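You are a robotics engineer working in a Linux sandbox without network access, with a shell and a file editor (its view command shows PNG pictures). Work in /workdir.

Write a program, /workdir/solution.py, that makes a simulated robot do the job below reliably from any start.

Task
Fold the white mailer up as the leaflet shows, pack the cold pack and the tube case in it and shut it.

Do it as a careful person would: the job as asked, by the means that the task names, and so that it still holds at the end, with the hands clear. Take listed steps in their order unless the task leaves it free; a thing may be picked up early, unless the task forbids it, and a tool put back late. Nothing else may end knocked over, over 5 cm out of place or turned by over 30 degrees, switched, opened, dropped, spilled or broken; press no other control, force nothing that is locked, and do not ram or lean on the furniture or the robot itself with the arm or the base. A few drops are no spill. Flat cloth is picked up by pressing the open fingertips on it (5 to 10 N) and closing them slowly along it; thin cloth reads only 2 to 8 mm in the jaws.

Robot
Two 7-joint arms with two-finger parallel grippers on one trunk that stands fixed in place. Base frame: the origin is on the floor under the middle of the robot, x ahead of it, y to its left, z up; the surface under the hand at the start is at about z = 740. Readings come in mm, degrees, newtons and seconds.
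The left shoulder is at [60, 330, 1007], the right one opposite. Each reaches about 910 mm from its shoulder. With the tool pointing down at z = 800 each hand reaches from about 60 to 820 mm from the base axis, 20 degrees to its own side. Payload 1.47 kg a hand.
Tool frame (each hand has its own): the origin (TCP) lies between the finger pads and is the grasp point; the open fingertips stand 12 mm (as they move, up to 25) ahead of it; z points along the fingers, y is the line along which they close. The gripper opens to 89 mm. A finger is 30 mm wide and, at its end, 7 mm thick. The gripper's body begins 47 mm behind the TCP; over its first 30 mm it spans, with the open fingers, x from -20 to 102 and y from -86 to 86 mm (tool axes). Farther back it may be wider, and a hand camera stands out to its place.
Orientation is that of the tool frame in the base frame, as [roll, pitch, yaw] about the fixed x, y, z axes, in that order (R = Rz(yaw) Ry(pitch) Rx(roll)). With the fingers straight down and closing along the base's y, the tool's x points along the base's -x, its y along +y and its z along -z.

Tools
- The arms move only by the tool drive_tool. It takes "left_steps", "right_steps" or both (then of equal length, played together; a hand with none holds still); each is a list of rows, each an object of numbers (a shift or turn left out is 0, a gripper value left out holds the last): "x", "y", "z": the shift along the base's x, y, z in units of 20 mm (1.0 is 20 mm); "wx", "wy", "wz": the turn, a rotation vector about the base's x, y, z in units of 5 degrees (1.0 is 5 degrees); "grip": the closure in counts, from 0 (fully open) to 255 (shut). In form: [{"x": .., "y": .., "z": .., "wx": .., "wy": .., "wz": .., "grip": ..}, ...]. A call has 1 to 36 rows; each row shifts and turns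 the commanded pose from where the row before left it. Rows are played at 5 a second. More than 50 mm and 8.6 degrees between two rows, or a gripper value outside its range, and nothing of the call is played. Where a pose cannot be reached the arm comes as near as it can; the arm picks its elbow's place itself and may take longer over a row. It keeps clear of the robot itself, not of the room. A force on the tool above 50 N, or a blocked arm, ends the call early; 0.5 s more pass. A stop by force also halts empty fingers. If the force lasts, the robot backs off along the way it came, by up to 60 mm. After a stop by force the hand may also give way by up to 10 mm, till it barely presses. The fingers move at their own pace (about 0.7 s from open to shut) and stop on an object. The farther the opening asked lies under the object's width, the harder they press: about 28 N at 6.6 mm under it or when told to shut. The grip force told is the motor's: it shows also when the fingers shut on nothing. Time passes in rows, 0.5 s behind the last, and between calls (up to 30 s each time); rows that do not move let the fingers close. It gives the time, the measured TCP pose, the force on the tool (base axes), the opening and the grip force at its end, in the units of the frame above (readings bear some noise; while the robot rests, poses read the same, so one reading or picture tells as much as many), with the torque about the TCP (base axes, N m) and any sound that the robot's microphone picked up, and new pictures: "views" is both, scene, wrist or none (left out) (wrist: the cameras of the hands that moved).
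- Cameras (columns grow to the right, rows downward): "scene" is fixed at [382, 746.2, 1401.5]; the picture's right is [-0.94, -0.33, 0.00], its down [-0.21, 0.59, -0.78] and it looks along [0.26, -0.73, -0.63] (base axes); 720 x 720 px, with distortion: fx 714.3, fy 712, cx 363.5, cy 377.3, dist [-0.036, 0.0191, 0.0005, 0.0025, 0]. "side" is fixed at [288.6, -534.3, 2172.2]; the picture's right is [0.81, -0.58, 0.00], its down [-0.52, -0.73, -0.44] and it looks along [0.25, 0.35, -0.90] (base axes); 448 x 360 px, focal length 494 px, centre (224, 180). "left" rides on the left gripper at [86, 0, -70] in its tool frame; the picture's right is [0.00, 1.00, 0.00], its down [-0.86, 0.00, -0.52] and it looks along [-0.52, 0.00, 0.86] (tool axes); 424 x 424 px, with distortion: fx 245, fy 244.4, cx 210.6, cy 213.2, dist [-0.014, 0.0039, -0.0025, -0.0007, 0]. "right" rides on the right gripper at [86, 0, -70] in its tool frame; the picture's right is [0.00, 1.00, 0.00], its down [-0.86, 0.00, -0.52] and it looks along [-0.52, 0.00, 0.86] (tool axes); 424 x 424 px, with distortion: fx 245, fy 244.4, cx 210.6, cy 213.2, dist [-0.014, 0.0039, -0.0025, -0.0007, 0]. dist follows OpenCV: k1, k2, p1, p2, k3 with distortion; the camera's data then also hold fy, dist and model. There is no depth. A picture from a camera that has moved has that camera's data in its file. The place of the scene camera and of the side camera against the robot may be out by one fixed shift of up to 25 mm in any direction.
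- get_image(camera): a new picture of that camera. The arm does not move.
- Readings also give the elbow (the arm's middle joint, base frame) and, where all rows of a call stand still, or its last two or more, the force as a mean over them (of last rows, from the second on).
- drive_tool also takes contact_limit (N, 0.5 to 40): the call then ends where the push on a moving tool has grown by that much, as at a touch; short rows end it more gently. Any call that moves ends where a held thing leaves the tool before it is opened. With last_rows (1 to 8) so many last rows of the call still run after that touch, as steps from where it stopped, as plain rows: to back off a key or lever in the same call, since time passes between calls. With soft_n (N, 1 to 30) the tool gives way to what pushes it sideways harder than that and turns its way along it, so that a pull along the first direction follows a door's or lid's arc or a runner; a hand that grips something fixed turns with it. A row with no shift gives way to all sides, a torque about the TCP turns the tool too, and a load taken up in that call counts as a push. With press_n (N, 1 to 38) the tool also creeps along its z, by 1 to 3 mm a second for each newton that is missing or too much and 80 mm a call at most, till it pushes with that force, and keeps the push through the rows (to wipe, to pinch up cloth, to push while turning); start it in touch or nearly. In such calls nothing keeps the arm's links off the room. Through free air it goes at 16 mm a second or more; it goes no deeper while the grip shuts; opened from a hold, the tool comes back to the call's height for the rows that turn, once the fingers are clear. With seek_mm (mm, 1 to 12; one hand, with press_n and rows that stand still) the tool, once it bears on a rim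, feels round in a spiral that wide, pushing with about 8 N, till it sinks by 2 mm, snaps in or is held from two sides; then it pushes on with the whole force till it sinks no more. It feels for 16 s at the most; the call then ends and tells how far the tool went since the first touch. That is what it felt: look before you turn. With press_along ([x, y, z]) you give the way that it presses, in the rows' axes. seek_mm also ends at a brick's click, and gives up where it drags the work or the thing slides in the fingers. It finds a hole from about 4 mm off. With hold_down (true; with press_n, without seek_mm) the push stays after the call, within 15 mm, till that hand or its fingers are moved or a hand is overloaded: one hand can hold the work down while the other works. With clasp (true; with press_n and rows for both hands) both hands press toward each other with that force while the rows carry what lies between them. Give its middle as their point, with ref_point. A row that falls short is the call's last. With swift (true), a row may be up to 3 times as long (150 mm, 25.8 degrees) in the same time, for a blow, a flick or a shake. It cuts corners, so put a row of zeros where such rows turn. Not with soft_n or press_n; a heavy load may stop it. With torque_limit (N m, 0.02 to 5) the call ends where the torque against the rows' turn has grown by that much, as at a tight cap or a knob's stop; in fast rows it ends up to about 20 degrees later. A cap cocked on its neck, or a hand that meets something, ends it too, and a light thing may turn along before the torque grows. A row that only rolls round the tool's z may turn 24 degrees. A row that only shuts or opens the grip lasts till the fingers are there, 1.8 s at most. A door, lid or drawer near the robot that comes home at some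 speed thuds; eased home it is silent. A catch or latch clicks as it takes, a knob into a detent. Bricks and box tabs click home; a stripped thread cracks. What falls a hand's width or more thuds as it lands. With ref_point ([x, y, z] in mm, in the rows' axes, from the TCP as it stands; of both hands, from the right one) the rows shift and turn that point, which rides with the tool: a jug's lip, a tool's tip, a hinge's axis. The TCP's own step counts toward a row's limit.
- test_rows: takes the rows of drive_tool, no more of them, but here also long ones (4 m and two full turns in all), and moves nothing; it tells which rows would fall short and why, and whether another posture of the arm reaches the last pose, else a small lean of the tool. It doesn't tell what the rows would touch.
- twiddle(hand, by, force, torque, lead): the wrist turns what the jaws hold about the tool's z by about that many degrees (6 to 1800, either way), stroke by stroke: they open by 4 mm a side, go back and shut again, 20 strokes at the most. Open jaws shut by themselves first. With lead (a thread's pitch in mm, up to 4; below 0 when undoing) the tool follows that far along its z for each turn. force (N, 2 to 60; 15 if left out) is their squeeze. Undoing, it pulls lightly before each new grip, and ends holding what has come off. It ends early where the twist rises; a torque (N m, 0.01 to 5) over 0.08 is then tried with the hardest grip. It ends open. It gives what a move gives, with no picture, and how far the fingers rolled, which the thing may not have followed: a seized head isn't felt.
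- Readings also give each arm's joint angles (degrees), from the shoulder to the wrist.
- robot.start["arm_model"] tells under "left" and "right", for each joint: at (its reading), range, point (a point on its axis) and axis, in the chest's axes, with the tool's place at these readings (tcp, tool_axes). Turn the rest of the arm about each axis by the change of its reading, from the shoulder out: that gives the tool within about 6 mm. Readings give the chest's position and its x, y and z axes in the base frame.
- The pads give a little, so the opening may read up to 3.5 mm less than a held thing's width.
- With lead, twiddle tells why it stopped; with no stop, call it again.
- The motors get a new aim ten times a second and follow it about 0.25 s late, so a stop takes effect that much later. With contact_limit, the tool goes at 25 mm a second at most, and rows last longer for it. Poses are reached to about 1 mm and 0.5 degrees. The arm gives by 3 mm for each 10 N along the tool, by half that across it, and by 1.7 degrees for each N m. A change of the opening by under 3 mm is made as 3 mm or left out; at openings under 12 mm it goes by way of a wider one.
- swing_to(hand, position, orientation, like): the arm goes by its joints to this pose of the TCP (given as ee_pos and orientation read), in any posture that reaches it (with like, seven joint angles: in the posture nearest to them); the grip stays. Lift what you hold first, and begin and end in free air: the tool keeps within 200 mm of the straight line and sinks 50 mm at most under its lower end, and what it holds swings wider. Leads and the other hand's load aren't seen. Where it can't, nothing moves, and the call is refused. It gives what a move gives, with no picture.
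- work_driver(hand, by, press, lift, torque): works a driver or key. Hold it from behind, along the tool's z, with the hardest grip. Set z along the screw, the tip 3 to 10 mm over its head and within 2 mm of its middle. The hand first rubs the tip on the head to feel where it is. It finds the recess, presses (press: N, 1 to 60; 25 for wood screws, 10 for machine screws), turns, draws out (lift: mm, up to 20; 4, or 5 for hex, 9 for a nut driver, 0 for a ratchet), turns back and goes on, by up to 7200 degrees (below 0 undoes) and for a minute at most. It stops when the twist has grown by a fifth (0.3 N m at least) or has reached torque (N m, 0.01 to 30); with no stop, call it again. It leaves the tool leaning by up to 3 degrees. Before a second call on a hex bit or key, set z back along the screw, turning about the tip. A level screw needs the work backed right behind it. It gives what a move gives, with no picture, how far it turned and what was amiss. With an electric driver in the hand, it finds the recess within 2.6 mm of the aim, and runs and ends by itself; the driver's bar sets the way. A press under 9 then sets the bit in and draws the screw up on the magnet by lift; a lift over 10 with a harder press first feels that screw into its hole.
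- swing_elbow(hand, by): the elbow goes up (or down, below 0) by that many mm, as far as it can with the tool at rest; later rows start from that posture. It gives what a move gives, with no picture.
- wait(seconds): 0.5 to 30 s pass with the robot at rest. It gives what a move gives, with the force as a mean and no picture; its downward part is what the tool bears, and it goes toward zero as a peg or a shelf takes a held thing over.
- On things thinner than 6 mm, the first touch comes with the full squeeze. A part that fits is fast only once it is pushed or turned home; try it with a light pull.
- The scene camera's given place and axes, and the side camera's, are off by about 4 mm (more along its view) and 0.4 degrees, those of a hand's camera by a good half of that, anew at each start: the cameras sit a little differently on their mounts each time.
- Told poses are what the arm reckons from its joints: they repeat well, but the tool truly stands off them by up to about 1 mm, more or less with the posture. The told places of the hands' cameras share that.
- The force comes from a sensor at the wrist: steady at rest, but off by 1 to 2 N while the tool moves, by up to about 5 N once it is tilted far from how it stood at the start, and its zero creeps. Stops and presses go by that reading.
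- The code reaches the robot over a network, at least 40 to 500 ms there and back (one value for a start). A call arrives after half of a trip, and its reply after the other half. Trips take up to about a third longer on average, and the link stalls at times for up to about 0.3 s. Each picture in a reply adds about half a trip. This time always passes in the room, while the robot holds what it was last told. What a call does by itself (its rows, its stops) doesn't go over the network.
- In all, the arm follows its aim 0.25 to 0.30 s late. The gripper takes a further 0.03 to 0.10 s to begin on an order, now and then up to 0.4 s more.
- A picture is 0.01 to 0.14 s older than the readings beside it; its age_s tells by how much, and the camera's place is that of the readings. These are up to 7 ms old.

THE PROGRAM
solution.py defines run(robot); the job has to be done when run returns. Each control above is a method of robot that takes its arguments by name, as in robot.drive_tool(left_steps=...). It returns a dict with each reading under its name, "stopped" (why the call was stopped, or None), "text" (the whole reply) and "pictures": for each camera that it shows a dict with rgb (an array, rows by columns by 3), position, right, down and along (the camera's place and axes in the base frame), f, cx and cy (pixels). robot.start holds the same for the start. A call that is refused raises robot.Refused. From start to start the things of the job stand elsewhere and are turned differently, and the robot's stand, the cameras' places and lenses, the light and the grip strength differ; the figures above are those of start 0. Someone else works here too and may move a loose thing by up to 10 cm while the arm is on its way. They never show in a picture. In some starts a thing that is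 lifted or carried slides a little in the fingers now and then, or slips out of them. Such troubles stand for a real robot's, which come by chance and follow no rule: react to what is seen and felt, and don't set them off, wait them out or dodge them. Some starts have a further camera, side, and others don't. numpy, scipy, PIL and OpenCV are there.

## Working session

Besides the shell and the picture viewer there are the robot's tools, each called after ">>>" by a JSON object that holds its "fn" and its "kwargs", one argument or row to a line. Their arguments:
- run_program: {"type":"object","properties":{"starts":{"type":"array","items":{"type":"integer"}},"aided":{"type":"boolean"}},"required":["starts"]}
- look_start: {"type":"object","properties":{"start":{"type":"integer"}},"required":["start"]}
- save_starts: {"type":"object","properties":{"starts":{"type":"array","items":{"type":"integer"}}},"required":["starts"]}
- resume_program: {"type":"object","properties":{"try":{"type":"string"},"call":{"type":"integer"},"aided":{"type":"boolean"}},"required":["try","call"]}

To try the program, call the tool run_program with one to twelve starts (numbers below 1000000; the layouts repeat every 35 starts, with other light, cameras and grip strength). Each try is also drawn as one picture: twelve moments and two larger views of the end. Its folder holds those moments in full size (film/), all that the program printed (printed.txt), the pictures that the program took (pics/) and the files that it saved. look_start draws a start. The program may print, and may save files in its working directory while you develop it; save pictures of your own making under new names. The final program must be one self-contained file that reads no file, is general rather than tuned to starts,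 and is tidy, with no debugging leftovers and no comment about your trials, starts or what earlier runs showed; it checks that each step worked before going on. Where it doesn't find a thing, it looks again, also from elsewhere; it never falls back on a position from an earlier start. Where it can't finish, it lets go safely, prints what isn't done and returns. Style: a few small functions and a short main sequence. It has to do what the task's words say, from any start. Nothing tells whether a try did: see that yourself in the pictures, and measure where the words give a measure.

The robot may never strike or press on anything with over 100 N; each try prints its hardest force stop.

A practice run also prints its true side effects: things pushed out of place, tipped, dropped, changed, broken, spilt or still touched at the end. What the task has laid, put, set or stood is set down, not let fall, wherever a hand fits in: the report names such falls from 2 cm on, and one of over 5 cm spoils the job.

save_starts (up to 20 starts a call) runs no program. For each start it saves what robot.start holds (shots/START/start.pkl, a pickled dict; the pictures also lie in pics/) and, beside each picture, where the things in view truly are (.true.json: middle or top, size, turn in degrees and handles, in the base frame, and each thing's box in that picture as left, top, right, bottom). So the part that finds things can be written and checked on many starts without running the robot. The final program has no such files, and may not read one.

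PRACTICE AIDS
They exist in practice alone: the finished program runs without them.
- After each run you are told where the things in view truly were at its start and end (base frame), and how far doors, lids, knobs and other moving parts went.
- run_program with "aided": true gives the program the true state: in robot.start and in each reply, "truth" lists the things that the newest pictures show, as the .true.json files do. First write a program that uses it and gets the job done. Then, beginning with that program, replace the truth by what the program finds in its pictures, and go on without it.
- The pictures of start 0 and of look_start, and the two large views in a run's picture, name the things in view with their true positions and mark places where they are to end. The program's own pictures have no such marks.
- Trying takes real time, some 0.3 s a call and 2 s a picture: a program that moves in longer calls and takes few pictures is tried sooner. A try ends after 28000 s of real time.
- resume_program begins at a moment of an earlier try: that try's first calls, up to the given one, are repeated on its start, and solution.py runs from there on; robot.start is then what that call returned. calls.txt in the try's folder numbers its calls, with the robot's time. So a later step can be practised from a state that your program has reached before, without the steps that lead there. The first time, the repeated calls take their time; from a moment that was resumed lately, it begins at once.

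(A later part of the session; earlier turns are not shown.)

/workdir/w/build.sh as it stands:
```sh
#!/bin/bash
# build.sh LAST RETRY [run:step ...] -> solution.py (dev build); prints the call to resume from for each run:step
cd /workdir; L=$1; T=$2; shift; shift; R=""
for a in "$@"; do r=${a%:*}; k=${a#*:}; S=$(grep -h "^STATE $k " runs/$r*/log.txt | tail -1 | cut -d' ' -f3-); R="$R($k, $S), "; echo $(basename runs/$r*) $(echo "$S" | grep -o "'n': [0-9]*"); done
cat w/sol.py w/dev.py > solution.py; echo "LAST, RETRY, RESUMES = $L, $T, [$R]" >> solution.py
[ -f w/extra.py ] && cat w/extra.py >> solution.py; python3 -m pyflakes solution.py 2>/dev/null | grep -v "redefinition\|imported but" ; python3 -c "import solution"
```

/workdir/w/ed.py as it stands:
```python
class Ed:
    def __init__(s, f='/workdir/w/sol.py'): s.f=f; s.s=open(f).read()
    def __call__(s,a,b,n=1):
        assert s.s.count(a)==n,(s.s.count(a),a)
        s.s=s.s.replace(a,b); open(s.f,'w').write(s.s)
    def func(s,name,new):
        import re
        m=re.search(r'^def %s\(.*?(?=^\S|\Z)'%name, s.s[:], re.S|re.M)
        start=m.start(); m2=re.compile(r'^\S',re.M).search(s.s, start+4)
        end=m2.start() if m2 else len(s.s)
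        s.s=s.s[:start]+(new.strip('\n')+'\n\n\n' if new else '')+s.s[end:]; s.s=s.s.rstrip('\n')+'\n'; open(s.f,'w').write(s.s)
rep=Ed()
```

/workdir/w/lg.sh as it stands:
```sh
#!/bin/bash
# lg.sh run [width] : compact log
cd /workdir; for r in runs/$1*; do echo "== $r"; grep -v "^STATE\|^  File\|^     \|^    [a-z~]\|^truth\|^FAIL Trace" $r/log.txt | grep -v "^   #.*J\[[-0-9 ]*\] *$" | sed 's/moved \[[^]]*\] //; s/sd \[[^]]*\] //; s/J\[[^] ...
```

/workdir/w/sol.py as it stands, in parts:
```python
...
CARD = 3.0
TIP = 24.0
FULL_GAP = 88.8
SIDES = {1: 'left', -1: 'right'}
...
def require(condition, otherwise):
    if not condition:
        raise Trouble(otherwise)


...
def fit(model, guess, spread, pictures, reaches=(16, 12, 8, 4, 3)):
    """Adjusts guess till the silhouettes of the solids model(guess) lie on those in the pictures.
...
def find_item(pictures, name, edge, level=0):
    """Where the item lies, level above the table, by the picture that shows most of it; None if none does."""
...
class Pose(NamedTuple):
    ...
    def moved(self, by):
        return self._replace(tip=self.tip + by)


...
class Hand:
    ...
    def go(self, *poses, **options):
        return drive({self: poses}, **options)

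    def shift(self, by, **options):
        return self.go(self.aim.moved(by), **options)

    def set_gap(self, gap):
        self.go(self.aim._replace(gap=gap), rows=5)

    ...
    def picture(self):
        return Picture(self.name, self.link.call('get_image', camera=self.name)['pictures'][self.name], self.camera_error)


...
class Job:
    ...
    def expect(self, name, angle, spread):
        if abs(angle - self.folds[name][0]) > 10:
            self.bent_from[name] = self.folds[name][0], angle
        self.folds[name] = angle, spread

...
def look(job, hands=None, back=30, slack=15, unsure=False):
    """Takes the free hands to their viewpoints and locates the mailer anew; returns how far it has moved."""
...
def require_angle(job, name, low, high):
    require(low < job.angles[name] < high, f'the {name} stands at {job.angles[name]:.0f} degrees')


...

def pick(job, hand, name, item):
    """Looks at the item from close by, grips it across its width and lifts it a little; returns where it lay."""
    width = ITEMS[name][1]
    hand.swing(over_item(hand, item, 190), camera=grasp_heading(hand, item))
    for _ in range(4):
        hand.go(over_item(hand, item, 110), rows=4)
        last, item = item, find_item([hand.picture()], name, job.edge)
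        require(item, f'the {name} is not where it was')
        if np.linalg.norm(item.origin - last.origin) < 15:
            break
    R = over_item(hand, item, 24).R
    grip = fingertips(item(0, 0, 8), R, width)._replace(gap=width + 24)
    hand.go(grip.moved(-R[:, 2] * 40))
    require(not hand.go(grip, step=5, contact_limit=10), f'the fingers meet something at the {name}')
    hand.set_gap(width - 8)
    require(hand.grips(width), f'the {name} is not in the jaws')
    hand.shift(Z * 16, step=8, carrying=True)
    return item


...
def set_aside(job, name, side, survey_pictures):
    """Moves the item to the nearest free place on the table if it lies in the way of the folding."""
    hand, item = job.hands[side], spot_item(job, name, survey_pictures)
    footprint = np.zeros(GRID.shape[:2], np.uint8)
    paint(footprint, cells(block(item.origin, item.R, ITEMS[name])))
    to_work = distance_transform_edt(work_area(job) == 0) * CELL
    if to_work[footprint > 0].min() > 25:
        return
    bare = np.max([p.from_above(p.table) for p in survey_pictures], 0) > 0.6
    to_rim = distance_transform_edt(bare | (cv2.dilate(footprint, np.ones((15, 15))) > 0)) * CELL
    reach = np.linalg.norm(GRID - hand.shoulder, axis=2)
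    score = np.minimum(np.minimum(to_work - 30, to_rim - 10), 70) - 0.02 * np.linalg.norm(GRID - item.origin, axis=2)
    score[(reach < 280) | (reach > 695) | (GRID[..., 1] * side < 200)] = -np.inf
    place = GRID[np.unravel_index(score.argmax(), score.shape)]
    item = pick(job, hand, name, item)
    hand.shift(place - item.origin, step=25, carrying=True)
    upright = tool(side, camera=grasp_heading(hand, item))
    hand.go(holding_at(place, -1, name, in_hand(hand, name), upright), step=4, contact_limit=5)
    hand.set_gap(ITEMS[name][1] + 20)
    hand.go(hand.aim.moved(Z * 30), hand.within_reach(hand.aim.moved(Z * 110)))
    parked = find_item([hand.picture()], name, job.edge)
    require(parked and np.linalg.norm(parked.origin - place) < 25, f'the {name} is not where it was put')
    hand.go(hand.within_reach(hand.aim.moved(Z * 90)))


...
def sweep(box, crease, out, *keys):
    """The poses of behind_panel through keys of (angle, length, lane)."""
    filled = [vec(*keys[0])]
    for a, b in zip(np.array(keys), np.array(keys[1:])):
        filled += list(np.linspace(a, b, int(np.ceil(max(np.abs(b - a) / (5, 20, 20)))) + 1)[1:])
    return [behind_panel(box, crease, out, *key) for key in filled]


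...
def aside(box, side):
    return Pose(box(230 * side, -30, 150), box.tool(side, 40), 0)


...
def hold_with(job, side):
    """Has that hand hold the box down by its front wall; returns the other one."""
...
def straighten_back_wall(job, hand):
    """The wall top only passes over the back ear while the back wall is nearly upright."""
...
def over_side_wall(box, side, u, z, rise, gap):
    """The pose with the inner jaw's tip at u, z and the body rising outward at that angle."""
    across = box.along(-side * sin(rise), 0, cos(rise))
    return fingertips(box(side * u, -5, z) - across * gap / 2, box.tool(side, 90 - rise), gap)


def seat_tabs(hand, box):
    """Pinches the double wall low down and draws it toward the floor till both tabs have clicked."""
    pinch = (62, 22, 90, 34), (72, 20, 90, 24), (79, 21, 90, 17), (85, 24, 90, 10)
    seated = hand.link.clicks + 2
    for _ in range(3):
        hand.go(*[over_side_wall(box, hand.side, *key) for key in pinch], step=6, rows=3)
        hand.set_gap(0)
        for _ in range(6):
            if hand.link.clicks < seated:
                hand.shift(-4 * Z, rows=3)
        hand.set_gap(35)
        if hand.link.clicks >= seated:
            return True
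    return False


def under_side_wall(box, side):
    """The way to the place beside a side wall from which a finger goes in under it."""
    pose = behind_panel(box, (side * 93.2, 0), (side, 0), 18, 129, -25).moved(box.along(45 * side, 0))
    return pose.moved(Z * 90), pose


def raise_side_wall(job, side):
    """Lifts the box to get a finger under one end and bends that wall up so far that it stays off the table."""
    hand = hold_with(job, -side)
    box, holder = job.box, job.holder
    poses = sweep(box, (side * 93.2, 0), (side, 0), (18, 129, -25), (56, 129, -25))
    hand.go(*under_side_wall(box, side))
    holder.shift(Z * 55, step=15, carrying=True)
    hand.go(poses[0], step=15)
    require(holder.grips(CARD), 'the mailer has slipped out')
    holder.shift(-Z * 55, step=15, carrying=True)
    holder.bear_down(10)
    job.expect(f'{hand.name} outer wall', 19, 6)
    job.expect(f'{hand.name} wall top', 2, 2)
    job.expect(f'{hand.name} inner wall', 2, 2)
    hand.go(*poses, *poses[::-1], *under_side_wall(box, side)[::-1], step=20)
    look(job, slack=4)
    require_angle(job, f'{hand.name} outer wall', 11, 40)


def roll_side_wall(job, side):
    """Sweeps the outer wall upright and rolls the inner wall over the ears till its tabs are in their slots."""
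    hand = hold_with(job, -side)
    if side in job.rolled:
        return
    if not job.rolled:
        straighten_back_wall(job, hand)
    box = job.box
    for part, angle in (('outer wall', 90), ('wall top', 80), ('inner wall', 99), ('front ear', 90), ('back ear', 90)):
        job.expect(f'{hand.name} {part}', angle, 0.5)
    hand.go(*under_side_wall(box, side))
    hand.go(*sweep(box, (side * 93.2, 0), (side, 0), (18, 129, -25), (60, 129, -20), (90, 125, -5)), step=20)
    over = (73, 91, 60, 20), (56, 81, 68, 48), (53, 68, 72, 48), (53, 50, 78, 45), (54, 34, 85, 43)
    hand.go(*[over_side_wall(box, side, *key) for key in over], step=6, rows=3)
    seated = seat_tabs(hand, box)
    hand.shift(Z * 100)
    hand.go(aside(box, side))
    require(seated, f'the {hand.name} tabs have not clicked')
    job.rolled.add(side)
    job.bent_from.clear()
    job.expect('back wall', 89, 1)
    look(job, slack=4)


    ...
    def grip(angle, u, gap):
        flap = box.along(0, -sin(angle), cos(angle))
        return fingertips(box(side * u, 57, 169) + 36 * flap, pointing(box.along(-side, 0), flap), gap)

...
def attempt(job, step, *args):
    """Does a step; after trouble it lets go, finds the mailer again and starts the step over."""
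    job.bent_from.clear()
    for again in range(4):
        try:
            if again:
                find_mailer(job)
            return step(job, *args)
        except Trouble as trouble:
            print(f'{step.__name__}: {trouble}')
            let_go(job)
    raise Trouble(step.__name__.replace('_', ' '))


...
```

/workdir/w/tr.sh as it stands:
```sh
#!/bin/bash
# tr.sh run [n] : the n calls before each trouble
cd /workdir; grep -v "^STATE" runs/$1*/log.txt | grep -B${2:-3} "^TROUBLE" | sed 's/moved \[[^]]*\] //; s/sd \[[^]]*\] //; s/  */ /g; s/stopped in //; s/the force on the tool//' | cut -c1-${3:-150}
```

>>> {"fn": "run_program", "kwargs": {
  "starts": [14,8,12,18,21,34],
  "aided": true
}}

```text
start 14: the program ran to its end; ended at 742 s after 336 calls; force stops 0; side effects: none; picture: runs/068_start14/film.png
truly, at the start (base frame, mm): white mailer middle [544.0, 140.0, 741.0], turned -49.0 degrees; cold pack middle [458.0, 399.0, 748.0], turned -68.0 degrees; white mailer inside top [547.0, 143.0, 743.0], turned -49.0 degrees; tube case middle [620.0, -237.0, 751.0], turned 170.0 degrees; white mailer left inner wall middle [417.0, 287.0, 741.0], turned to 0.0 degrees (shut 90.0, open 0.0); white mailer left wall top middle [439.0, 261.0, 741.0], turned to 0.0 degrees (shut 90.0, open 0.0); white mailer left back ear middle [533.0, 281.0, 741.0], turned to 0.0 degrees (shut 90.0, open 0.0); white mailer left outer wall middle [462.0, 235.0, 741.0], turned to -0.0 degrees (shut 90.0, open 0.0); white mailer left lid wing middle [603.0, 331.0, 741.0], turned to 0.0 degrees (shut 90.0, open 0.0); white mailer left front ear middle [406.0, 171.0, 741.0], turned to -0.0 degrees (shut 90.0, open 0.0); white mailer back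 wall middle [609.0, 196.0, 741.0], turned to -0.0 degrees (shut 90.0, open 0.0); white mailer lid middle [672.0, 251.0, 741.0], turned to -0.0 degrees (shut 90.0, open 0.0); white mailer front wall middle [479.0, 84.0, 741.0], turned to 0.0 degrees (shut 90.0, open 0.0); white mailer right front ear middle [555.0, -1.0, 741.0], turned to -0.0 degrees (shut 90.0, open 0.0); white mailer tuck flap middle [733.0, 303.0, 741.0], turned to -0.0 degrees (shut 90.0, open 0.0); white mailer right outer wall middle [626.0, 45.0, 741.0], turned to -0.0 degrees (shut 90.0, open 0.0)
truly, at the end (base frame, mm): white mailer middle [473.0, 1.0, 741.0], turned 90.0 degrees; cold pack middle [478.0, -3.0, 751.0], turned -90.0 degrees; white mailer inside top [469.0, 1.0, 743.0], turned 90.0 degrees; tube case middle [477.0, 3.0, 771.0], turned 90.0 degrees; white mailer right wall top middle [473.0, 91.0, 805.0], turned to 81.2 degrees (shut 90.0, open 0.0); white mailer left wall top middle [473.0, -89.0, 805.0], turned to 80.8 degrees (shut 90.0, open 0.0); white mailer left lid wing middle [472.0, -81.0, 779.0], turned to 89.1 degrees (shut 90.0, open 0.0); white mailer right back ear middle [443.0, 91.0, 771.0], turned to 89.5 degrees (shut 90.0, open 0.0); white mailer right lid wing middle [472.0, 81.0, 779.0], turned to 95.8 degrees (shut 90.0, open 0.0); white mailer left back ear middle [443.0, -89.0, 771.0], turned to 89.5 degrees (shut 90.0, open 0.0); white mailer right outer wall middle [473.0, 95.0, 773.0], turned to 89.6 degrees (shut 90.0, open 0.0); white mailer right inner wall middle [473.0, 87.0, 775.0], turned to 98.1 degrees (shut 90.0, open 0.0); white mailer left outer wall middle [473.0, -92.0, 773.0], turned to 89.6 degrees (shut 90.0, open 0.0); white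 mailer left inner wall middle [473.0, -85.0, 775.0], turned to 98.4 degrees (shut 90.0, open 0.0); white mailer lid middle [473.0, 1.0, 802.0], turned to 91.3 degrees (shut 90.0, open 0.0); white mailer right front ear middle [504.0, 91.0, 772.0], turned to 89.5 degrees (shut 90.0, open 0.0)
truly, parts that move: white mailer left inner wall turns from 90 (shut) to 0 (open) degrees: 0 at the start, 0 to 108.2 on the way, 98.4 at the end; white mailer left wall top turns from 90 (shut) to 0 (open) degrees: 0 at the start, -0.1 to 99.2 on the way, 80.8 at the end; white mailer left back ear turns from 90 (shut) to 0 (open) degrees: 0 at the start, -27.9 to 165 on the way, 89.5 at the end; white mailer left outer wall turns from 90 (shut) to 0 (open) degrees: -0 at the start, -0.4 to 90.4 on the way, 89.6 at the end; white mailer left lid wing turns from 90 (shut) to 0 (open) degrees: 0 at the start, -8.6 to 172 on the way, 89.1 at the end; white mailer left front ear turns from 90 (shut) to 0 (open) degrees: -0 at the start, -4.6 to 161.4 on the way, 89.5 at the end; white mailer back wall turns from 90 (shut) to 0 (open) degrees: -0 at the start, -0.1 to 146.5 on the way, 91.2 at the end; white mailer lid turns from 90 (shut) to 0 (open) degrees: -0 at the start, -34.2 to 91.3 on the way, 91.3 at the end
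done; calls 336

start 8: the program ran to its end; ended at 785 s after 336 calls; force stops 0; side effects: none; picture: runs/068_start8/film.png
truly, at the start (base frame, mm): white mailer middle [583.0, -54.0, 741.0], turned 85.0 degrees; cold pack middle [612.0, 337.0, 748.0], turned -103.0 degrees; white mailer inside top [579.0, -53.0, 743.0], turned 85.0 degrees; tube case middle [522.0, -424.0, 751.0], turned -34.0 degrees; white mailer right lid wing middle [424.0, 66.0, 741.0], turned to 0.0 degrees (shut 90.0, open 0.0); white mailer right back ear middle [510.0, 67.0, 741.0], turned to 0.0 degrees (shut 90.0, open 0.0); white mailer left lid wing middle [405.0, -143.0, 741.0], turned to 0.0 degrees (shut 90.0, open 0.0); white mailer left back ear middle [489.0, -159.0, 741.0], turned to 0.0 degrees (shut 90.0, open 0.0); white mailer right inner wall middle [601.0, 140.0, 741.0], turned to 0.0 degrees (shut 90.0, open 0.0); white mailer right wall top middle [598.0, 105.0, 741.0], turned to 0.0 degrees (shut 90.0, open 0.0); white mailer right outer wall middle [594.0, 71.0, 741.0], turned to -0.0 degrees (shut 90.0, open 0.0); white mailer left inner wall middle [566.0, -247.0, 741.0], turned to 0.0 degrees (shut 90.0, open 0.0); white mailer left wall top middle [569.0, -213.0, 741.0], turned to 0.0 degrees (shut 90.0, open 0.0); white mailer lid middle [414.0, -38.0, 741.0], turned to -0.0 degrees (shut 90.0, open 0.0); white mailer left outer wall middle [572.0, -178.0, 741.0], turned to -0.0 degrees (shut 90.0, open 0.0); white mailer tuck flap middle [335.0, -31.0, 741.0], turned to -0.0 degrees (shut 90.0, open 0.0)
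truly, at the end (base frame, mm): white mailer middle [469.0, 3.0, 741.0], turned 90.0 degrees; cold pack middle [474.0, -1.0, 751.0], turned -90.0 degrees; white mailer inside top [465.0, 3.0, 743.0], turned 90.0 degrees; tube case middle [473.0, 2.0, 771.0], turned -90.0 degrees; white mailer left wall top middle [468.0, -88.0, 805.0], turned to 80.0 degrees (shut 90.0, open 0.0); white mailer right wall top middle [469.0, 93.0, 805.0], turned to 80.3 degrees (shut 90.0, open 0.0); white mailer left lid wing middle [467.0, -80.0, 779.0], turned to 89.5 degrees (shut 90.0, open 0.0); white mailer left back ear middle [439.0, -87.0, 771.0], turned to 89.5 degrees (shut 90.0, open 0.0); white mailer right lid wing middle [468.0, 82.0, 779.0], turned to 96.3 degrees (shut 90.0, open 0.0); white mailer right back ear middle [440.0, 93.0, 771.0], turned to 89.5 degrees (shut 90.0, open 0.0); white mailer left outer wall middle [468.0, -91.0, 773.0], turned to 89.6 degrees (shut 90.0, open 0.0); white mailer left inner wall middle [468.0, -84.0, 775.0], turned to 99.3 degrees (shut 90.0, open 0.0); white mailer right outer wall middle [469.0, 96.0, 773.0], turned to 89.6 degrees (shut 90.0, open 0.0); white mailer right inner wall middle [469.0, 89.0, 775.0], turned to 99.0 degrees (shut 90.0, open 0.0); white mailer left front ear middle [499.0, -88.0, 772.0], turned to 89.5 degrees (shut 90.0, open 0.0); white mailer lid middle [468.0, 3.0, 802.0], turned to 91.3 degrees (shut 90.0, open 0.0)
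truly, parts that move: white mailer right lid wing turns from 90 (shut) to 0 (open) degrees: 0 at the start, 0 to 172 on the way, 96.3 at the end; white mailer right back ear turns from 90 (shut) to 0 (open) degrees: 0 at the start, -28.5 to 164 on the way, 89.5 at the end; white mailer left lid wing turns from 90 (shut) to 0 (open) degrees: 0 at the start, -9.8 to 172 on the way, 89.5 at the end; white mailer left back ear turns from 90 (shut) to 0 (open) degrees: 0 at the start, -28.5 to 167.1 on the way, 89.5 at the end; white mailer right inner wall turns from 90 (shut) to 0 (open) degrees: 0 at the start, 0 to 109.8 on the way, 99 at the end; white mailer right wall top turns from 90 (shut) to 0 (open) degrees: 0 at the start, 0 to 99.3 on the way, 80.3 at the end; white mailer right outer wall turns from 90 (shut) to 0 (open) degrees: -0 at the start, -0 to 90.4 on the way, 89.6 at the end; white mailer left inner wall turns from 90 (shut) to 0 (open) degrees: 0 at the start, 0 to 110.3 on the way, 99.3 at the end
done; calls 336

start 12: the program ran to its end; ended at 853 s after 333 calls; force stops 0; side effects: none; picture: runs/068_start12/film.png
truly, at the start (base frame, mm): white mailer middle [679.0, 142.0, 741.0], turned 47.0 degrees; cold pack middle [628.0, 465.0, 748.0], turned -71.0 degrees; white mailer inside top [676.0, 144.0, 743.0], turned 47.0 degrees; tube case middle [647.0, -162.0, 751.0], turned -98.0 degrees; white mailer left lid wing middle [483.0, 182.0, 741.0], turned to 0.0 degrees (shut 90.0, open 0.0); white mailer tuck flap middle [497.0, 313.0, 741.0], turned to -0.0 degrees (shut 90.0, open 0.0); white mailer lid middle [555.0, 258.0, 741.0], turned to -0.0 degrees (shut 90.0, open 0.0); white mailer left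 back ear middle [539.0, 117.0, 741.0], turned to 0.0 degrees (shut 90.0, open 0.0); white mailer back wall middle [616.0, 201.0, 741.0], turned to -0.0 degrees (shut 90.0, open 0.0); white mailer right lid wing middle [628.0, 335.0, 741.0], turned to 0.0 degrees (shut 90.0, open 0.0); white mailer left outer wall middle [593.0, 51.0, 741.0], turned to -0.0 degrees (shut 90.0, open 0.0); white mailer left wall top middle [569.0, 25.0, 741.0], turned to 0.0 degrees (shut 90.0, open 0.0); white mailer left inner wall middle [545.0, 1.0, 741.0], turned to 0.0 degrees (shut 90.0, open 0.0)
truly, at the end (base frame, mm): white mailer middle [474.0, 0.0, 741.0], turned 91.0 degrees; cold pack middle [480.0, -3.0, 751.0], turned -90.0 degrees; white mailer inside top [470.0, 0.0, 743.0], turned 91.0 degrees; tube case middle [477.0, -1.0, 771.0], turned -89.0 degrees; white mailer left wall top middle [475.0, -90.0, 805.0], turned to 80.9 degrees (shut 90.0, open 0.0); white mailer right wall top middle [472.0, 90.0, 805.0], turned to 80.6 degrees (shut 90.0, open 0.0); white mailer left lid wing middle [474.0, -82.0, 779.0], turned to 90.9 degrees (shut 90.0, open 0.0); white mailer left back ear middle [446.0, -91.0, 771.0], turned to 89.5 degrees (shut 90.0, open 0.0); white mailer right lid wing middle [471.0, 80.0, 779.0], turned to 95.8 degrees (shut 90.0, open 0.0); white mailer right back ear middle [443.0, 90.0, 771.0], turned to 89.5 degrees (shut 90.0, open 0.0); white mailer left outer wall middle [476.0, -93.0, 773.0], turned to 89.6 degrees (shut 90.0, open 0.0); white mailer right outer wall middle [472.0, 94.0, 773.0], turned to 89.6 degrees (shut 90.0, open 0.0); white mailer left inner wall middle [475.0, -86.0, 775.0], turned to 98.4 degrees (shut 90.0,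 open 0.0); white mailer right inner wall middle [472.0, 86.0, 775.0], turned to 98.7 degrees (shut 90.0, open 0.0); white mailer lid middle [474.0, 0.0, 802.0], turned to 91.3 degrees (shut 90.0, open 0.0); white mailer right front ear middle [503.0, 91.0, 772.0], turned to 89.5 degrees (shut 90.0, open 0.0)
truly, parts that move: white mailer left lid wing turns from 90 (shut) to 0 (open) degrees: 0 at the start, -11.3 to 172 on the way, 90.9 at the end; white mailer tuck flap turns from 90 (shut) to 0 (open) degrees: -0 at the start, -0 to 120.3 on the way, 88.3 at the end; white mailer lid turns from 90 (shut) to 0 (open) degrees: -0 at the start, -34.1 to 91.3 on the way, 91.3 at the end; white mailer left back ear turns from 90 (shut) to 0 (open) degrees: 0 at the start, -25.2 to 168.1 on the way, 89.5 at the end; white mailer back wall turns from 90 (shut) to 0 (open) degrees: -0 at the start, -0.1 to 145.4 on the way, 91.2 at the end; white mailer right lid wing turns from 90 (shut) to 0 (open) degrees: 0 at the start, 0 to 172 on the way, 95.8 at the end; white mailer left outer wall turns from 90 (shut) to 0 (open) degrees: -0 at the start, -0.4 to 90.4 on the way, 89.6 at the end; white mailer left wall top turns from 90 (shut) to 0 (open) degrees: 0 at the start, 0 to 99.2 on the way, 80.9 at the end
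done; calls 333

start 18: the program ran to its end; ended at 850 s after 421 calls; force stops 0; side effects: none; picture: runs/068_start18/film.png
truly, at the start (base frame, mm): white mailer middle [506.0, -104.0, 741.0], turned -45.0 degrees; cold pack middle [507.0, 259.0, 748.0], turned -35.0 degrees; white mailer inside top [509.0, -102.0, 743.0], turned -45.0 degrees; tube case middle [466.0, -376.0, 751.0], turned -128.0 degrees; white mailer left back ear middle [484.0, 35.0, 741.0], turned to 0.0 degrees (shut 90.0, open 0.0); white mailer left lid wing middle [551.0, 90.0, 741.0], turned to 0.0 degrees (shut 90.0, open 0.0); white mailer left inner wall middle [368.0, 32.0, 741.0], turned to 0.0 degrees (shut 90.0, open 0.0); white mailer left wall top middle [392.0, 8.0, 741.0], turned to 0.0 degrees (shut 90.0, open 0.0); white mailer left outer wall middle [417.0, -16.0, 741.0], turned to -0.0 degrees (shut 90.0, open 0.0); white mailer back wall middle [566.0, -44.0, 741.0], turned to -0.0 degrees (shut 90.0, open 0.0); white mailer lid middle [625.0, 16.0, 741.0], turned to -0.0 degrees (shut 90.0, open 0.0); white mailer front wall middle [446.0, -165.0, 741.0], turned to 0.0 degrees (shut 90.0, open 0.0); white mailer left front ear middle [366.0, -84.0, 741.0], turned to -0.0 degrees (shut 90.0, open 0.0); white mailer right front ear middle [528.0, -244.0, 741.0], turned to -0.0 degrees (shut 90.0, open 0.0); white mailer tuck flap middle [682.0, 73.0, 741.0], turned to -0.0 degrees (shut 90.0, open 0.0); white mailer right outer wall middle [595.0, -192.0, 741.0], turned to -0.0 degrees (shut 90.0, open 0.0)
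truly, at the end (base frame, mm): white mailer middle [466.0, 3.0, 741.0], turned 90.0 degrees; cold pack middle [470.0, 7.0, 751.0], turned 90.0 degrees; white mailer inside top [462.0, 3.0, 743.0], turned 90.0 degrees; tube case middle [470.0, 4.0, 771.0], turned -91.0 degrees; white mailer left wall top middle [466.0, -87.0, 805.0], turned to 80.5 degrees (shut 90.0, open 0.0); white mailer right wall top middle [466.0, 94.0, 805.0], turned to 80.6 degrees (shut 90.0, open 0.0); white mailer left lid wing middle [465.0, -79.0, 779.0], turned to 89.2 degrees (shut 90.0, open 0.0); white mailer left back ear middle [437.0, -87.0, 771.0], turned to 89.5 degrees (shut 90.0, open 0.0); white mailer right lid wing middle [465.0, 83.0, 779.0], turned to 96.0 degrees (shut 90.0, open 0.0); white mailer right back ear middle [437.0, 94.0, 771.0], turned to 89.5 degrees (shut 90.0, open 0.0); white mailer left outer wall middle [466.0, -90.0, 773.0], turned to 89.6 degrees (shut 90.0, open 0.0); white mailer left inner wall middle [466.0, -83.0, 775.0], turned to 98.7 degrees (shut 90.0, open 0.0); white mailer right outer wall middle [466.0, 97.0, 773.0], turned to 89.6 degrees (shut 90.0, open 0.0); white mailer right inner wall middle [466.0, 90.0, 775.0], turned to 98.6 degrees (shut 90.0, open 0.0); white mailer lid middle [466.0, 3.0, 802.0], turned to 91.3 degrees (shut 90.0, open 0.0); white mailer left front ear middle [497.0, -87.0, 772.0], turned to 89.5 degrees (shut 90.0, open 0.0)
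truly, parts that move: white mailer left back ear turns from 90 (shut) to 0 (open) degrees: 0 at the start, -28.4 to 167.2 on the way, 89.5 at the end; white mailer left lid wing turns from 90 (shut) to 0 (open) degrees: 0 at the start, -8.9 to 172 on the way, 89.2 at the end; white mailer left inner wall turns from 90 (shut) to 0 (open) degrees: 0 at the start, 0 to 106.7 on the way, 98.7 at the end; white mailer left wall top turns from 90 (shut) to 0 (open) degrees: 0 at the start, 0 to 99 on the way, 80.5 at the end; white mailer left outer wall turns from 90 (shut) to 0 (open) degrees: -0 at the start, -0 to 90.3 on the way, 89.6 at the end; white mailer back wall turns from 90 (shut) to 0 (open) degrees: -0 at the start, -0.1 to 147.1 on the way, 91.2 at the end; white mailer lid turns from 90 (shut) to 0 (open) degrees: -0 at the start, -33.5 to 91.3 on the way, 91.3 at the end; white mailer front wall turns from 90 (shut) to 0 (open) degrees: 0 at the start, 0 to 138.1 on the way, 89.2 at the end
set_aside: the fingers meet something at the tube case
pack: stopped in row 8 (left hand): the held thing left the tool; the commanded pose is now the measured one
pack: stopped in row 4 (left hand): the held thing left the tool; the commanded pose is now the measured one
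done; calls 421

start 21: the program ran to its end; ended at 733 s after 311 calls; force stops 0; side effects: none; picture: runs/068_start21/film.png
truly, at the start (base frame, mm): white mailer middle [659.0, -95.0, 741.0], turned 123.0 degrees; cold pack middle [669.0, 359.0, 748.0], turned 60.0 degrees; white mailer inside top [656.0, -97.0, 743.0], turned 123.0 degrees; tube case middle [573.0, -491.0, 751.0], turned 174.0 degrees; white mailer right inner wall middle [554.0, 68.0, 741.0], turned to 0.0 degrees (shut 90.0, open 0.0); white mailer tuck flap middle [449.0, -230.0, 741.0], turned to -0.0 degrees (shut 90.0, open 0.0); white mailer left lid wing middle [573.0, -275.0, 741.0], turned to 0.0 degrees (shut 90.0, open 0.0); white mailer right wall top middle [572.0, 39.0, 741.0], turned to 0.0 degrees (shut 90.0, open 0.0); white mailer lid middle [516.0, -187.0, 741.0], turned to -0.0 degrees (shut 90.0, open 0.0); white mailer right outer wall middle [591.0, 10.0, 741.0], turned to -0.0 degrees (shut 90.0, open 0.0); white mailer right back ear middle [527.0, -45.0, 741.0], turned to 0.0 degrees (shut 90.0, open 0.0); white mailer left back ear middle [650.0, -236.0, 741.0], turned to 0.0 degrees (shut 90.0, open 0.0); white mailer right lid wing middle [459.0, -98.0, 741.0], turned to 0.0 degrees (shut 90.0, open 0.0); white mailer right front ear middle [668.0, 46.0, 741.0], turned to -0.0 degrees (shut 90.0, open 0.0); white mailer back wall middle [587.0, -141.0, 741.0], turned to -0.0 degrees (shut 90.0, open 0.0); white mailer left outer wall middle [727.0, -200.0, 741.0], turned to -0.0 degrees (shut 90.0, open 0.0)
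truly, at the end (base frame, mm): white mailer middle [471.0, -2.0, 741.0], turned 89.0 degrees; cold pack middle [474.0, 2.0, 751.0], turned 89.0 degrees; white mailer inside top [467.0, -2.0, 743.0], turned 89.0 degrees; tube case middle [473.0, -2.0, 771.0], turned 89.0 degrees; white mailer right wall top middle [472.0, 88.0, 805.0], turned to 80.6 degrees (shut 90.0, open 0.0); white mailer left wall top middle [469.0, -92.0, 805.0], turned to 79.6 degrees (shut 90.0, open 0.0); white mailer right lid wing middle [471.0, 80.0, 779.0], turned to 89.8 degrees (shut 90.0, open 0.0); white mailer right back ear middle [443.0, 88.0, 771.0], turned to 89.5 degrees (shut 90.0, open 0.0); white mailer left lid wing middle [468.0, -82.0, 779.0], turned to 95.8 degrees (shut 90.0, open 0.0); white mailer left back ear middle [440.0, -92.0, 771.0], turned to 89.5 degrees (shut 90.0, open 0.0); white mailer right outer wall middle [473.0, 91.0, 773.0], turned to 89.6 degrees (shut 90.0, open 0.0); white mailer right inner wall middle [472.0, 84.0, 775.0], turned to 98.7 degrees (shut 90.0, open 0.0); white mailer left outer wall middle [469.0, -96.0, 773.0], turned to 89.7 degrees (shut 90.0, open 0.0); white mailer left inner wall middle [469.0, -89.0, 775.0], turned to 99.7 degrees (shut 90.0, open 0.0); white mailer lid middle [471.0, -2.0, 802.0], turned to 91.3 degrees (shut 90.0, open 0.0); white mailer right front ear middle [503.0, 87.0, 772.0], turned to 89.5 degrees (shut 90.0, open 0.0)
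truly, parts that move: white mailer right inner wall turns from 90 (shut) to 0 (open) degrees: 0 at the start, 0 to 110.2 on the way, 98.7 at the end; white mailer tuck flap turns from 90 (shut) to 0 (open) degrees: -0 at the start, -0 to 120.7 on the way, 88.3 at the end; white mailer left lid wing turns from 90 (shut) to 0 (open) degrees: 0 at the start, 0 to 172 on the way, 95.8 at the end; white mailer right wall top turns from 90 (shut) to 0 (open) degrees: 0 at the start, 0 to 99.2 on the way, 80.6 at the end; white mailer lid turns from 90 (shut) to 0 (open) degrees: -0 at the start, -33.7 to 91.3 on the way, 91.3 at the end; white mailer right outer wall turns from 90 (shut) to 0 (open) degrees: -0 at the start, -0.3 to 90.4 on the way, 89.6 at the end; white mailer right back ear turns from 90 (shut) to 0 (open) degrees: 0 at the start, -22.1 to 164 on the way, 89.5 at the end; white mailer left back ear turns from 90 (shut) to 0 (open) degrees: 0 at the start, -22.1 to 165.4 on the way, 89.5 at the end
done; calls 311

start 34: the program ran to its end; ended at 720 s after 347 calls; force stops 0; side effects: none; picture: runs/068_start34/film.png
truly, at the start (base frame, mm): white mailer middle [598.0, 111.0, 741.0], turned 145.0 degrees; cold pack middle [593.0, 363.0, 748.0], turned 100.0 degrees; white mailer inside top [595.0, 108.0, 743.0], turned 145.0 degrees; tube case middle [451.0, -317.0, 751.0], turned 132.0 degrees; white mailer tuck flap middle [455.0, -93.0, 741.0], turned to -0.0 degrees (shut 90.0, open 0.0); white mailer lid middle [501.0, -28.0, 741.0], turned to -0.0 degrees (shut 90.0, open 0.0); white mailer left lid wing middle [587.0, -88.0, 741.0], turned to 0.0 degrees (shut 90.0, open 0.0); white mailer right inner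 wall middle [438.0, 222.0, 741.0], turned to 0.0 degrees (shut 90.0, open 0.0); white mailer right front ear middle [553.0, 245.0, 741.0], turned to -0.0 degrees (shut 90.0, open 0.0); white mailer right wall top middle [467.0, 203.0, 741.0], turned to 0.0 degrees (shut 90.0, open 0.0); white mailer right lid wing middle [414.0, 32.0, 741.0], turned to 0.0 degrees (shut 90.0, open 0.0); white mailer right outer wall middle [495.0, 183.0, 741.0], turned to -0.0 degrees (shut 90.0, open 0.0); white mailer back wall middle [549.0, 41.0, 741.0], turned to -0.0 degrees (shut 90.0, open 0.0); white mailer left back ear middle [643.0, -23.0, 741.0], turned to 0.0 degrees (shut 90.0, open 0.0); white mailer right back ear middle [456.0, 108.0, 741.0], turned to 0.0 degrees (shut 90.0, open 0.0); white mailer front wall middle [646.0, 181.0, 741.0], turned to 0.0 degrees (shut 90.0, open 0.0)
truly, at the end (base frame, mm): white mailer middle [467.0, -5.0, 741.0], turned 89.0 degrees; cold pack middle [471.0, 0.0, 751.0], turned 89.0 degrees; white mailer inside top [463.0, -5.0, 743.0], turned 89.0 degrees; tube case middle [470.0, -5.0, 771.0], turned 89.0 degrees; white mailer right wall top middle [469.0, 85.0, 805.0], turned to 80.0 degrees (shut 90.0, open 0.0); white mailer left wall top middle [466.0, -95.0, 805.0], turned to 81.2 degrees (shut 90.0, open 0.0); white mailer right lid wing middle [468.0, 77.0, 779.0], turned to 89.5 degrees (shut 90.0, open 0.0); white mailer right back ear middle [439.0, 86.0, 771.0], turned to 89.5 degrees (shut 90.0, open 0.0); white mailer left lid wing middle [465.0, -84.0, 779.0], turned to 95.9 degrees (shut 90.0, open 0.0); white mailer left back ear middle [436.0, -94.0, 771.0], turned to 89.5 degrees (shut 90.0, open 0.0);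 white mailer right outer wall middle [469.0, 89.0, 773.0], turned to 89.6 degrees (shut 90.0, open 0.0); white mailer right inner wall middle [469.0, 81.0, 775.0], turned to 99.2 degrees (shut 90.0, open 0.0); white mailer left outer wall middle [466.0, -98.0, 773.0], turned to 89.6 degrees (shut 90.0, open 0.0); white mailer left inner wall middle [466.0, -91.0, 775.0], turned to 98.0 degrees (shut 90.0, open 0.0); white mailer lid middle [467.0, -5.0, 802.0], turned to 91.3 degrees (shut 90.0, open 0.0); white mailer right front ear middle [500.0, 85.0, 772.0], turned to 89.5 degrees (shut 90.0, open 0.0)
truly, parts that move: white mailer tuck flap turns from 90 (shut) to 0 (open) degrees: -0 at the start, -0 to 120.1 on the way, 88.3 at the end; white mailer lid turns from 90 (shut) to 0 (open) degrees: -0 at the start, -34.7 to 91.3 on the way, 91.3 at the end; white mailer left lid wing turns from 90 (shut) to 0 (open) degrees: 0 at the start, 0 to 172 on the way, 95.9 at the end; white mailer right inner wall turns from 90 (shut) to 0 (open) degrees: 0 at the start, 0 to 109.9 on the way, 99.2 at the end; white mailer right front ear turns from 90 (shut) to 0 (open) degrees: -0 at the start, -6.5 to 160.7 on the way, 89.5 at the end; white mailer right wall top turns from 90 (shut) to 0 (open) degrees: 0 at the start, 0 to 99.4 on the way, 80 at the end; white mailer right lid wing turns from 90 (shut) to 0 (open) degrees: 0 at the start, -9.2 to 172 on the way, 89.5 at the end; white mailer right outer wall turns from 90 (shut) to 0 (open) degrees: -0 at the start, -0.4 to 90.4 on the way, 89.6 at the end
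pack: the tube case is not in the jaws
done; calls 347
```

```bash
cd /workdir; cp w/sol.py w/sol_v3.py; w/tr.sh 068_start34 6 140 | sed 's/J\[[^]]*\]//'; w/lg.sh 068_start34 130 | grep -A6 ^TROUBLE | grep item; w/tr.sh 068_start18 4 140 | sed 's/J\[[^]]*\]//'; w/lg.sh 068_start18 130 | grep -A6 ^TROUBLE | grep item; for r in runs/068*; do echo $r strokes $(ls $r | grep -c "fit.*_30") $(grep -c BAD $r/log.txt) $(grep -o "F\[[^]]*\].*click" $r/log.txt | cut -d' ' -f1-4 | tr '\n' ' '); done
```

```text
 #280 drive t619 r [ 606 -315 875] F[ 0.7 0.1 -0.1] w88.8 g0  
 item tube case [ 611. -322.6 132.2] ([612.0, -322.0, 751.0], 132.0, 0)
 #282 drive t621 r [ 612 -322 811] F[ 0.8 0. -0.3] w71.7 g0  
 #283 drive t623 r [ 615 -320 776] F[1.7 2.5 7.8] w73.1 g4  
 #284 drive t626 r [ 612 -322 773] F[-0.1 -0.1 2.4] w42.0 g0  row 5 (right hand): the held thing left the tool; the c
 #285 drive t627 r [ 613 -322 772] F[2. 0.3 4.2] w42.8 g2  
TROUBLE Trouble('the tube case is not in the jaws')
 item tube case None ([675.0, -369.0, 751.0], 130.0, 0)
 item tube case [ 664.6 -353.3 131.2] ([675.0, -369.0, 751.0], 130.0, 0)
 item tube case [ 674.2 -369.6 130.4] ([675.0, -369.0, 751.0], 130.0, 0)
 #24 drive t37 r [ 464 -372 874] F[-0.2 0.1 0.4] w88.8 g0  
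 item tube case [ 464.8 -376.1 51.9] ([466.0, -376.0, 751.0], -128.0, 0)
 #26 drive t38 r [ 464 -376 810] F[-0.1 0.1 0.3] w71.6 g0  
 #27 drive t41 r [ 466 -377 779] F[ 0.1 -1. 2. ] w72.0 g0  row 8 (right hand):  changed by as much as was asked; the 
TROUBLE Trouble('the fingers meet something at the tube case')
--
 #298 drive t669 l [611 328 769] F[ 0.3 -0.1 -0.2] w55.2 g28  
 #299 drive t670 l [611 328 786] F[ 0.5 0.2 -1.5] w55.2 g27  
 in hand [-1.2 -2.7 -0.8] est [610.4 329. 763.8] ([612.0, 328.0, 765.0], -35.0, 0)
 #301 drive t672 l [597 273 786] F[ 0.6 0.3 -0.4] w47.2 g0  row 8 (left hand): the held thing left the tool; the com
TROUBLE Trouble('row 8 (left hand): the held thing left the tool; the commanded pose is now the measured one')
--
 #328 drive t709 l [601 290 769] F[ 0.5 0.2 -0.2] w54.8 g28  
 #329 drive t710 l [601 290 785] F[ 0.2 0. -1.8] w54.8 g28  
 in hand [-1.4 -0.5 -1.8] est [599.4 290.3 761.5] ([602.0, 290.0, 764.0], 4.0, 0)
 #331 drive t712 l [594 266 786] F[ 0.4 -0.1 -0.3] w47.2 g0  row 4 (left hand): the held thing left the tool; the co
TROUBLE Trouble('row 4 (left hand): the held thing left the tool; the commanded pose is now the measured one')
 item tube case [ 464.4 -372.3 52.5] ([414.0, -420.0, 751.0], -126.0, 0)
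 item tube case [ 414.9 -418.1 53.1] ([414.0, -420.0, 751.0], -126.0, 0)
 item tube case [ 414.3 -419.5 53.3] ([414.0, -420.0, 751.0], -126.0, 0)
 item cold pack None ([602.0, 292.0, 748.0], 5.0, 0)
 item cold pack [595.8 286.4 181.5] ([602.0, 292.0, 748.0], 5.0, 0)
 item cold pack [600.8 290.4 4.2] ([602.0, 292.0, 748.0], 5.0, 0)
 item cold pack None ([603.0, 285.0, 748.0], 7.0, 0)
 item cold pack [596.4 278.7 7. ] ([603.0, 285.0, 748.0], 7.0, 0)
 item cold pack [601.2 283.1 7.3] ([603.0, 285.0, 748.0], 7.0, 0)
runs/068_start12 strokes 6 0 F[-10.1 8.1 F[ 1.5 -2.8
runs/068_start14 strokes 5 0 F[-9.6 3.3 26.3] F[-14.7 -11.1 38.5]
runs/068_start18 strokes 6 0 F[-8.5 4.9 26.6] F[-10.2 -8.
runs/068_start21 strokes 6 0 F[-14.3 -6.9 F[-14.8 10.4
runs/068_start34 strokes 5 0 F[-10.1 -3.8 F[-9.8 9.2 29.
runs/068_start8 strokes 7 0 F[-10.9 5.6 F[-10.2 -10.4 30.6]
```

View /workdir/runs/068_start18/film.png

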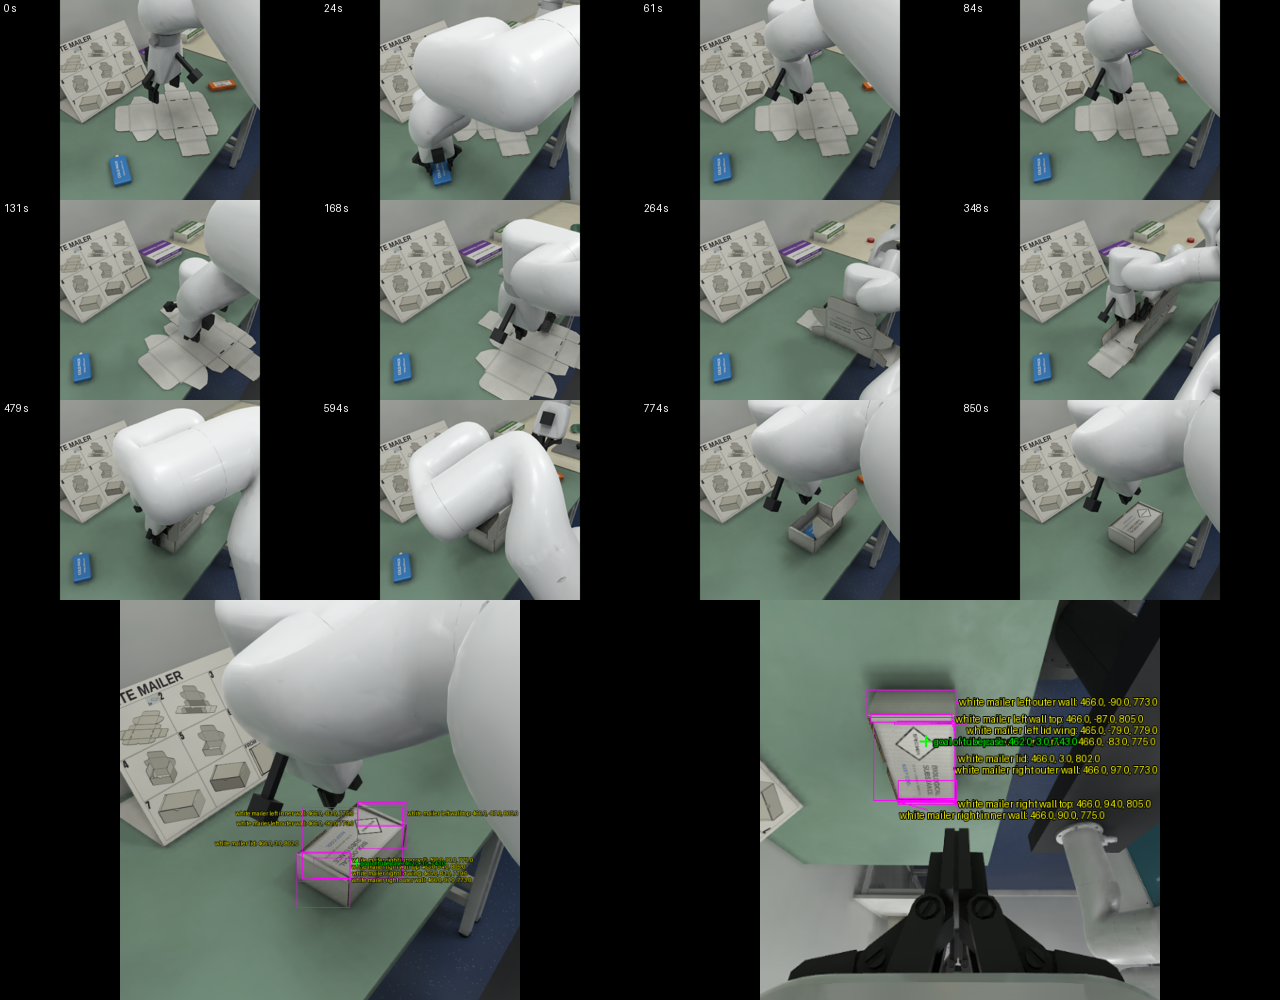

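```bash
cd /workdir/w; python3 - <<'E'
from ed import rep
rep('''def pick(job, hand, name, item):''','''def require_at(job, hand, name, place, tolerance):
    item = find_item([hand.picture()], name, job.edge)
    require(item and np.linalg.norm(item.origin - place) < tolerance, f'the {name} is not under the hand')


def pick(job, hand, name, item):''')
rep("""    hand.go(grip.moved(-R[:, 2] * 40))
""","""    hand.go(grip.moved(-R[:, 2] * 30)._replace(gap=FULL_GAP))
    require_at(job, hand, name, item.origin, 18)
    hand.go(grip.moved(-R[:, 2] * 26), rows=2)
""")
rep("""    parked = find_item([hand.picture()], name, job.edge)
    require(parked and np.linalg.norm(parked.origin - place) < 25, f'the {name} is not where it was put')
""","""    require_at(job, hand, name, place, 25)
""")
rep("""    score[(reach < 280)""","""    score -= 0.15 * np.maximum(reach - 620, 0)
    score[(reach < 280)""")
rep.func('seat_tabs','''
def seat_tabs(hand, box):
    """Pinches the double wall low down and draws it toward the floor till both tabs have clicked."""
    pinch = (62, 22, 90, 34), (72, 20, 90, 24), (79, 21, 90, 17), (85, 24, 90, 10)
    for _ in range(3):
        hand.go(*[over_side_wall(box, hand.side, *key) for key in pinch], step=6, rows=3)
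        hand.set_gap(0)
        for _ in range(6):
            if hand.link.clicks < TABS:
                hand.shift(-4 * Z, rows=3)
        hand.set_gap(35)
        if hand.link.clicks >= TABS:
            return
''')
rep("TIP = 24.0\n","TABS = 2\nTIP = 24.0\n")
rep.func('roll_side_wall','''
def roll_side_wall(job, side):
    """Sweeps the outer wall upright and rolls the inner wall over the ears till its tabs are in their slots."""
    hand = hold_with(job, -side)
    if job.link.clicks < TABS and not job.rolled:
        straighten_back_wall(job, hand)
    box = job.box
    for part, angle in (('outer wall', 90), ('wall top', 80), ('inner wall', 99), ('front ear', 90), ('back ear', 90)):
        job.expect(f'{hand.name} {part}', angle, 0.5)
    if job.link.clicks < TABS:
        hand.go(*under_side_wall(box, side))
        hand.go(*sweep(box, (side * 93.2, 0), (side, 0), (18, 129, -25), (60, 129, -20), (90, 125, -5)), step=20)
        over = (73, 91, 60, 20), (56, 81, 68, 48), (53, 68, 72, 48), (53, 50, 78, 45), (54, 34, 85, 43)
        hand.go(*[over_side_wall(box, side, *key) for key in over], step=6, rows=3)
        seat_tabs(hand, box)
        hand.shift(Z * 100)
        hand.go(aside(box, side))
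    require(job.link.clicks >= TABS, f'the {hand.name} tabs have not clicked')
    job.rolled.add(side)
    job.bent_from.clear()
    job.expect('back wall', 89, 1)
    look(job, slack=4)
''')
rep("""    require_angle(job, f'{hand.name} outer wall', 11, 40)
""","""    require_angle(job, f'{hand.name} outer wall', 11, 40)
    job.link.clicks = 0
""")
rep("for again in range(4):","for again in range(6):")
E
cd ..; w/build.sh 20 True
```

```text
(no output)
```

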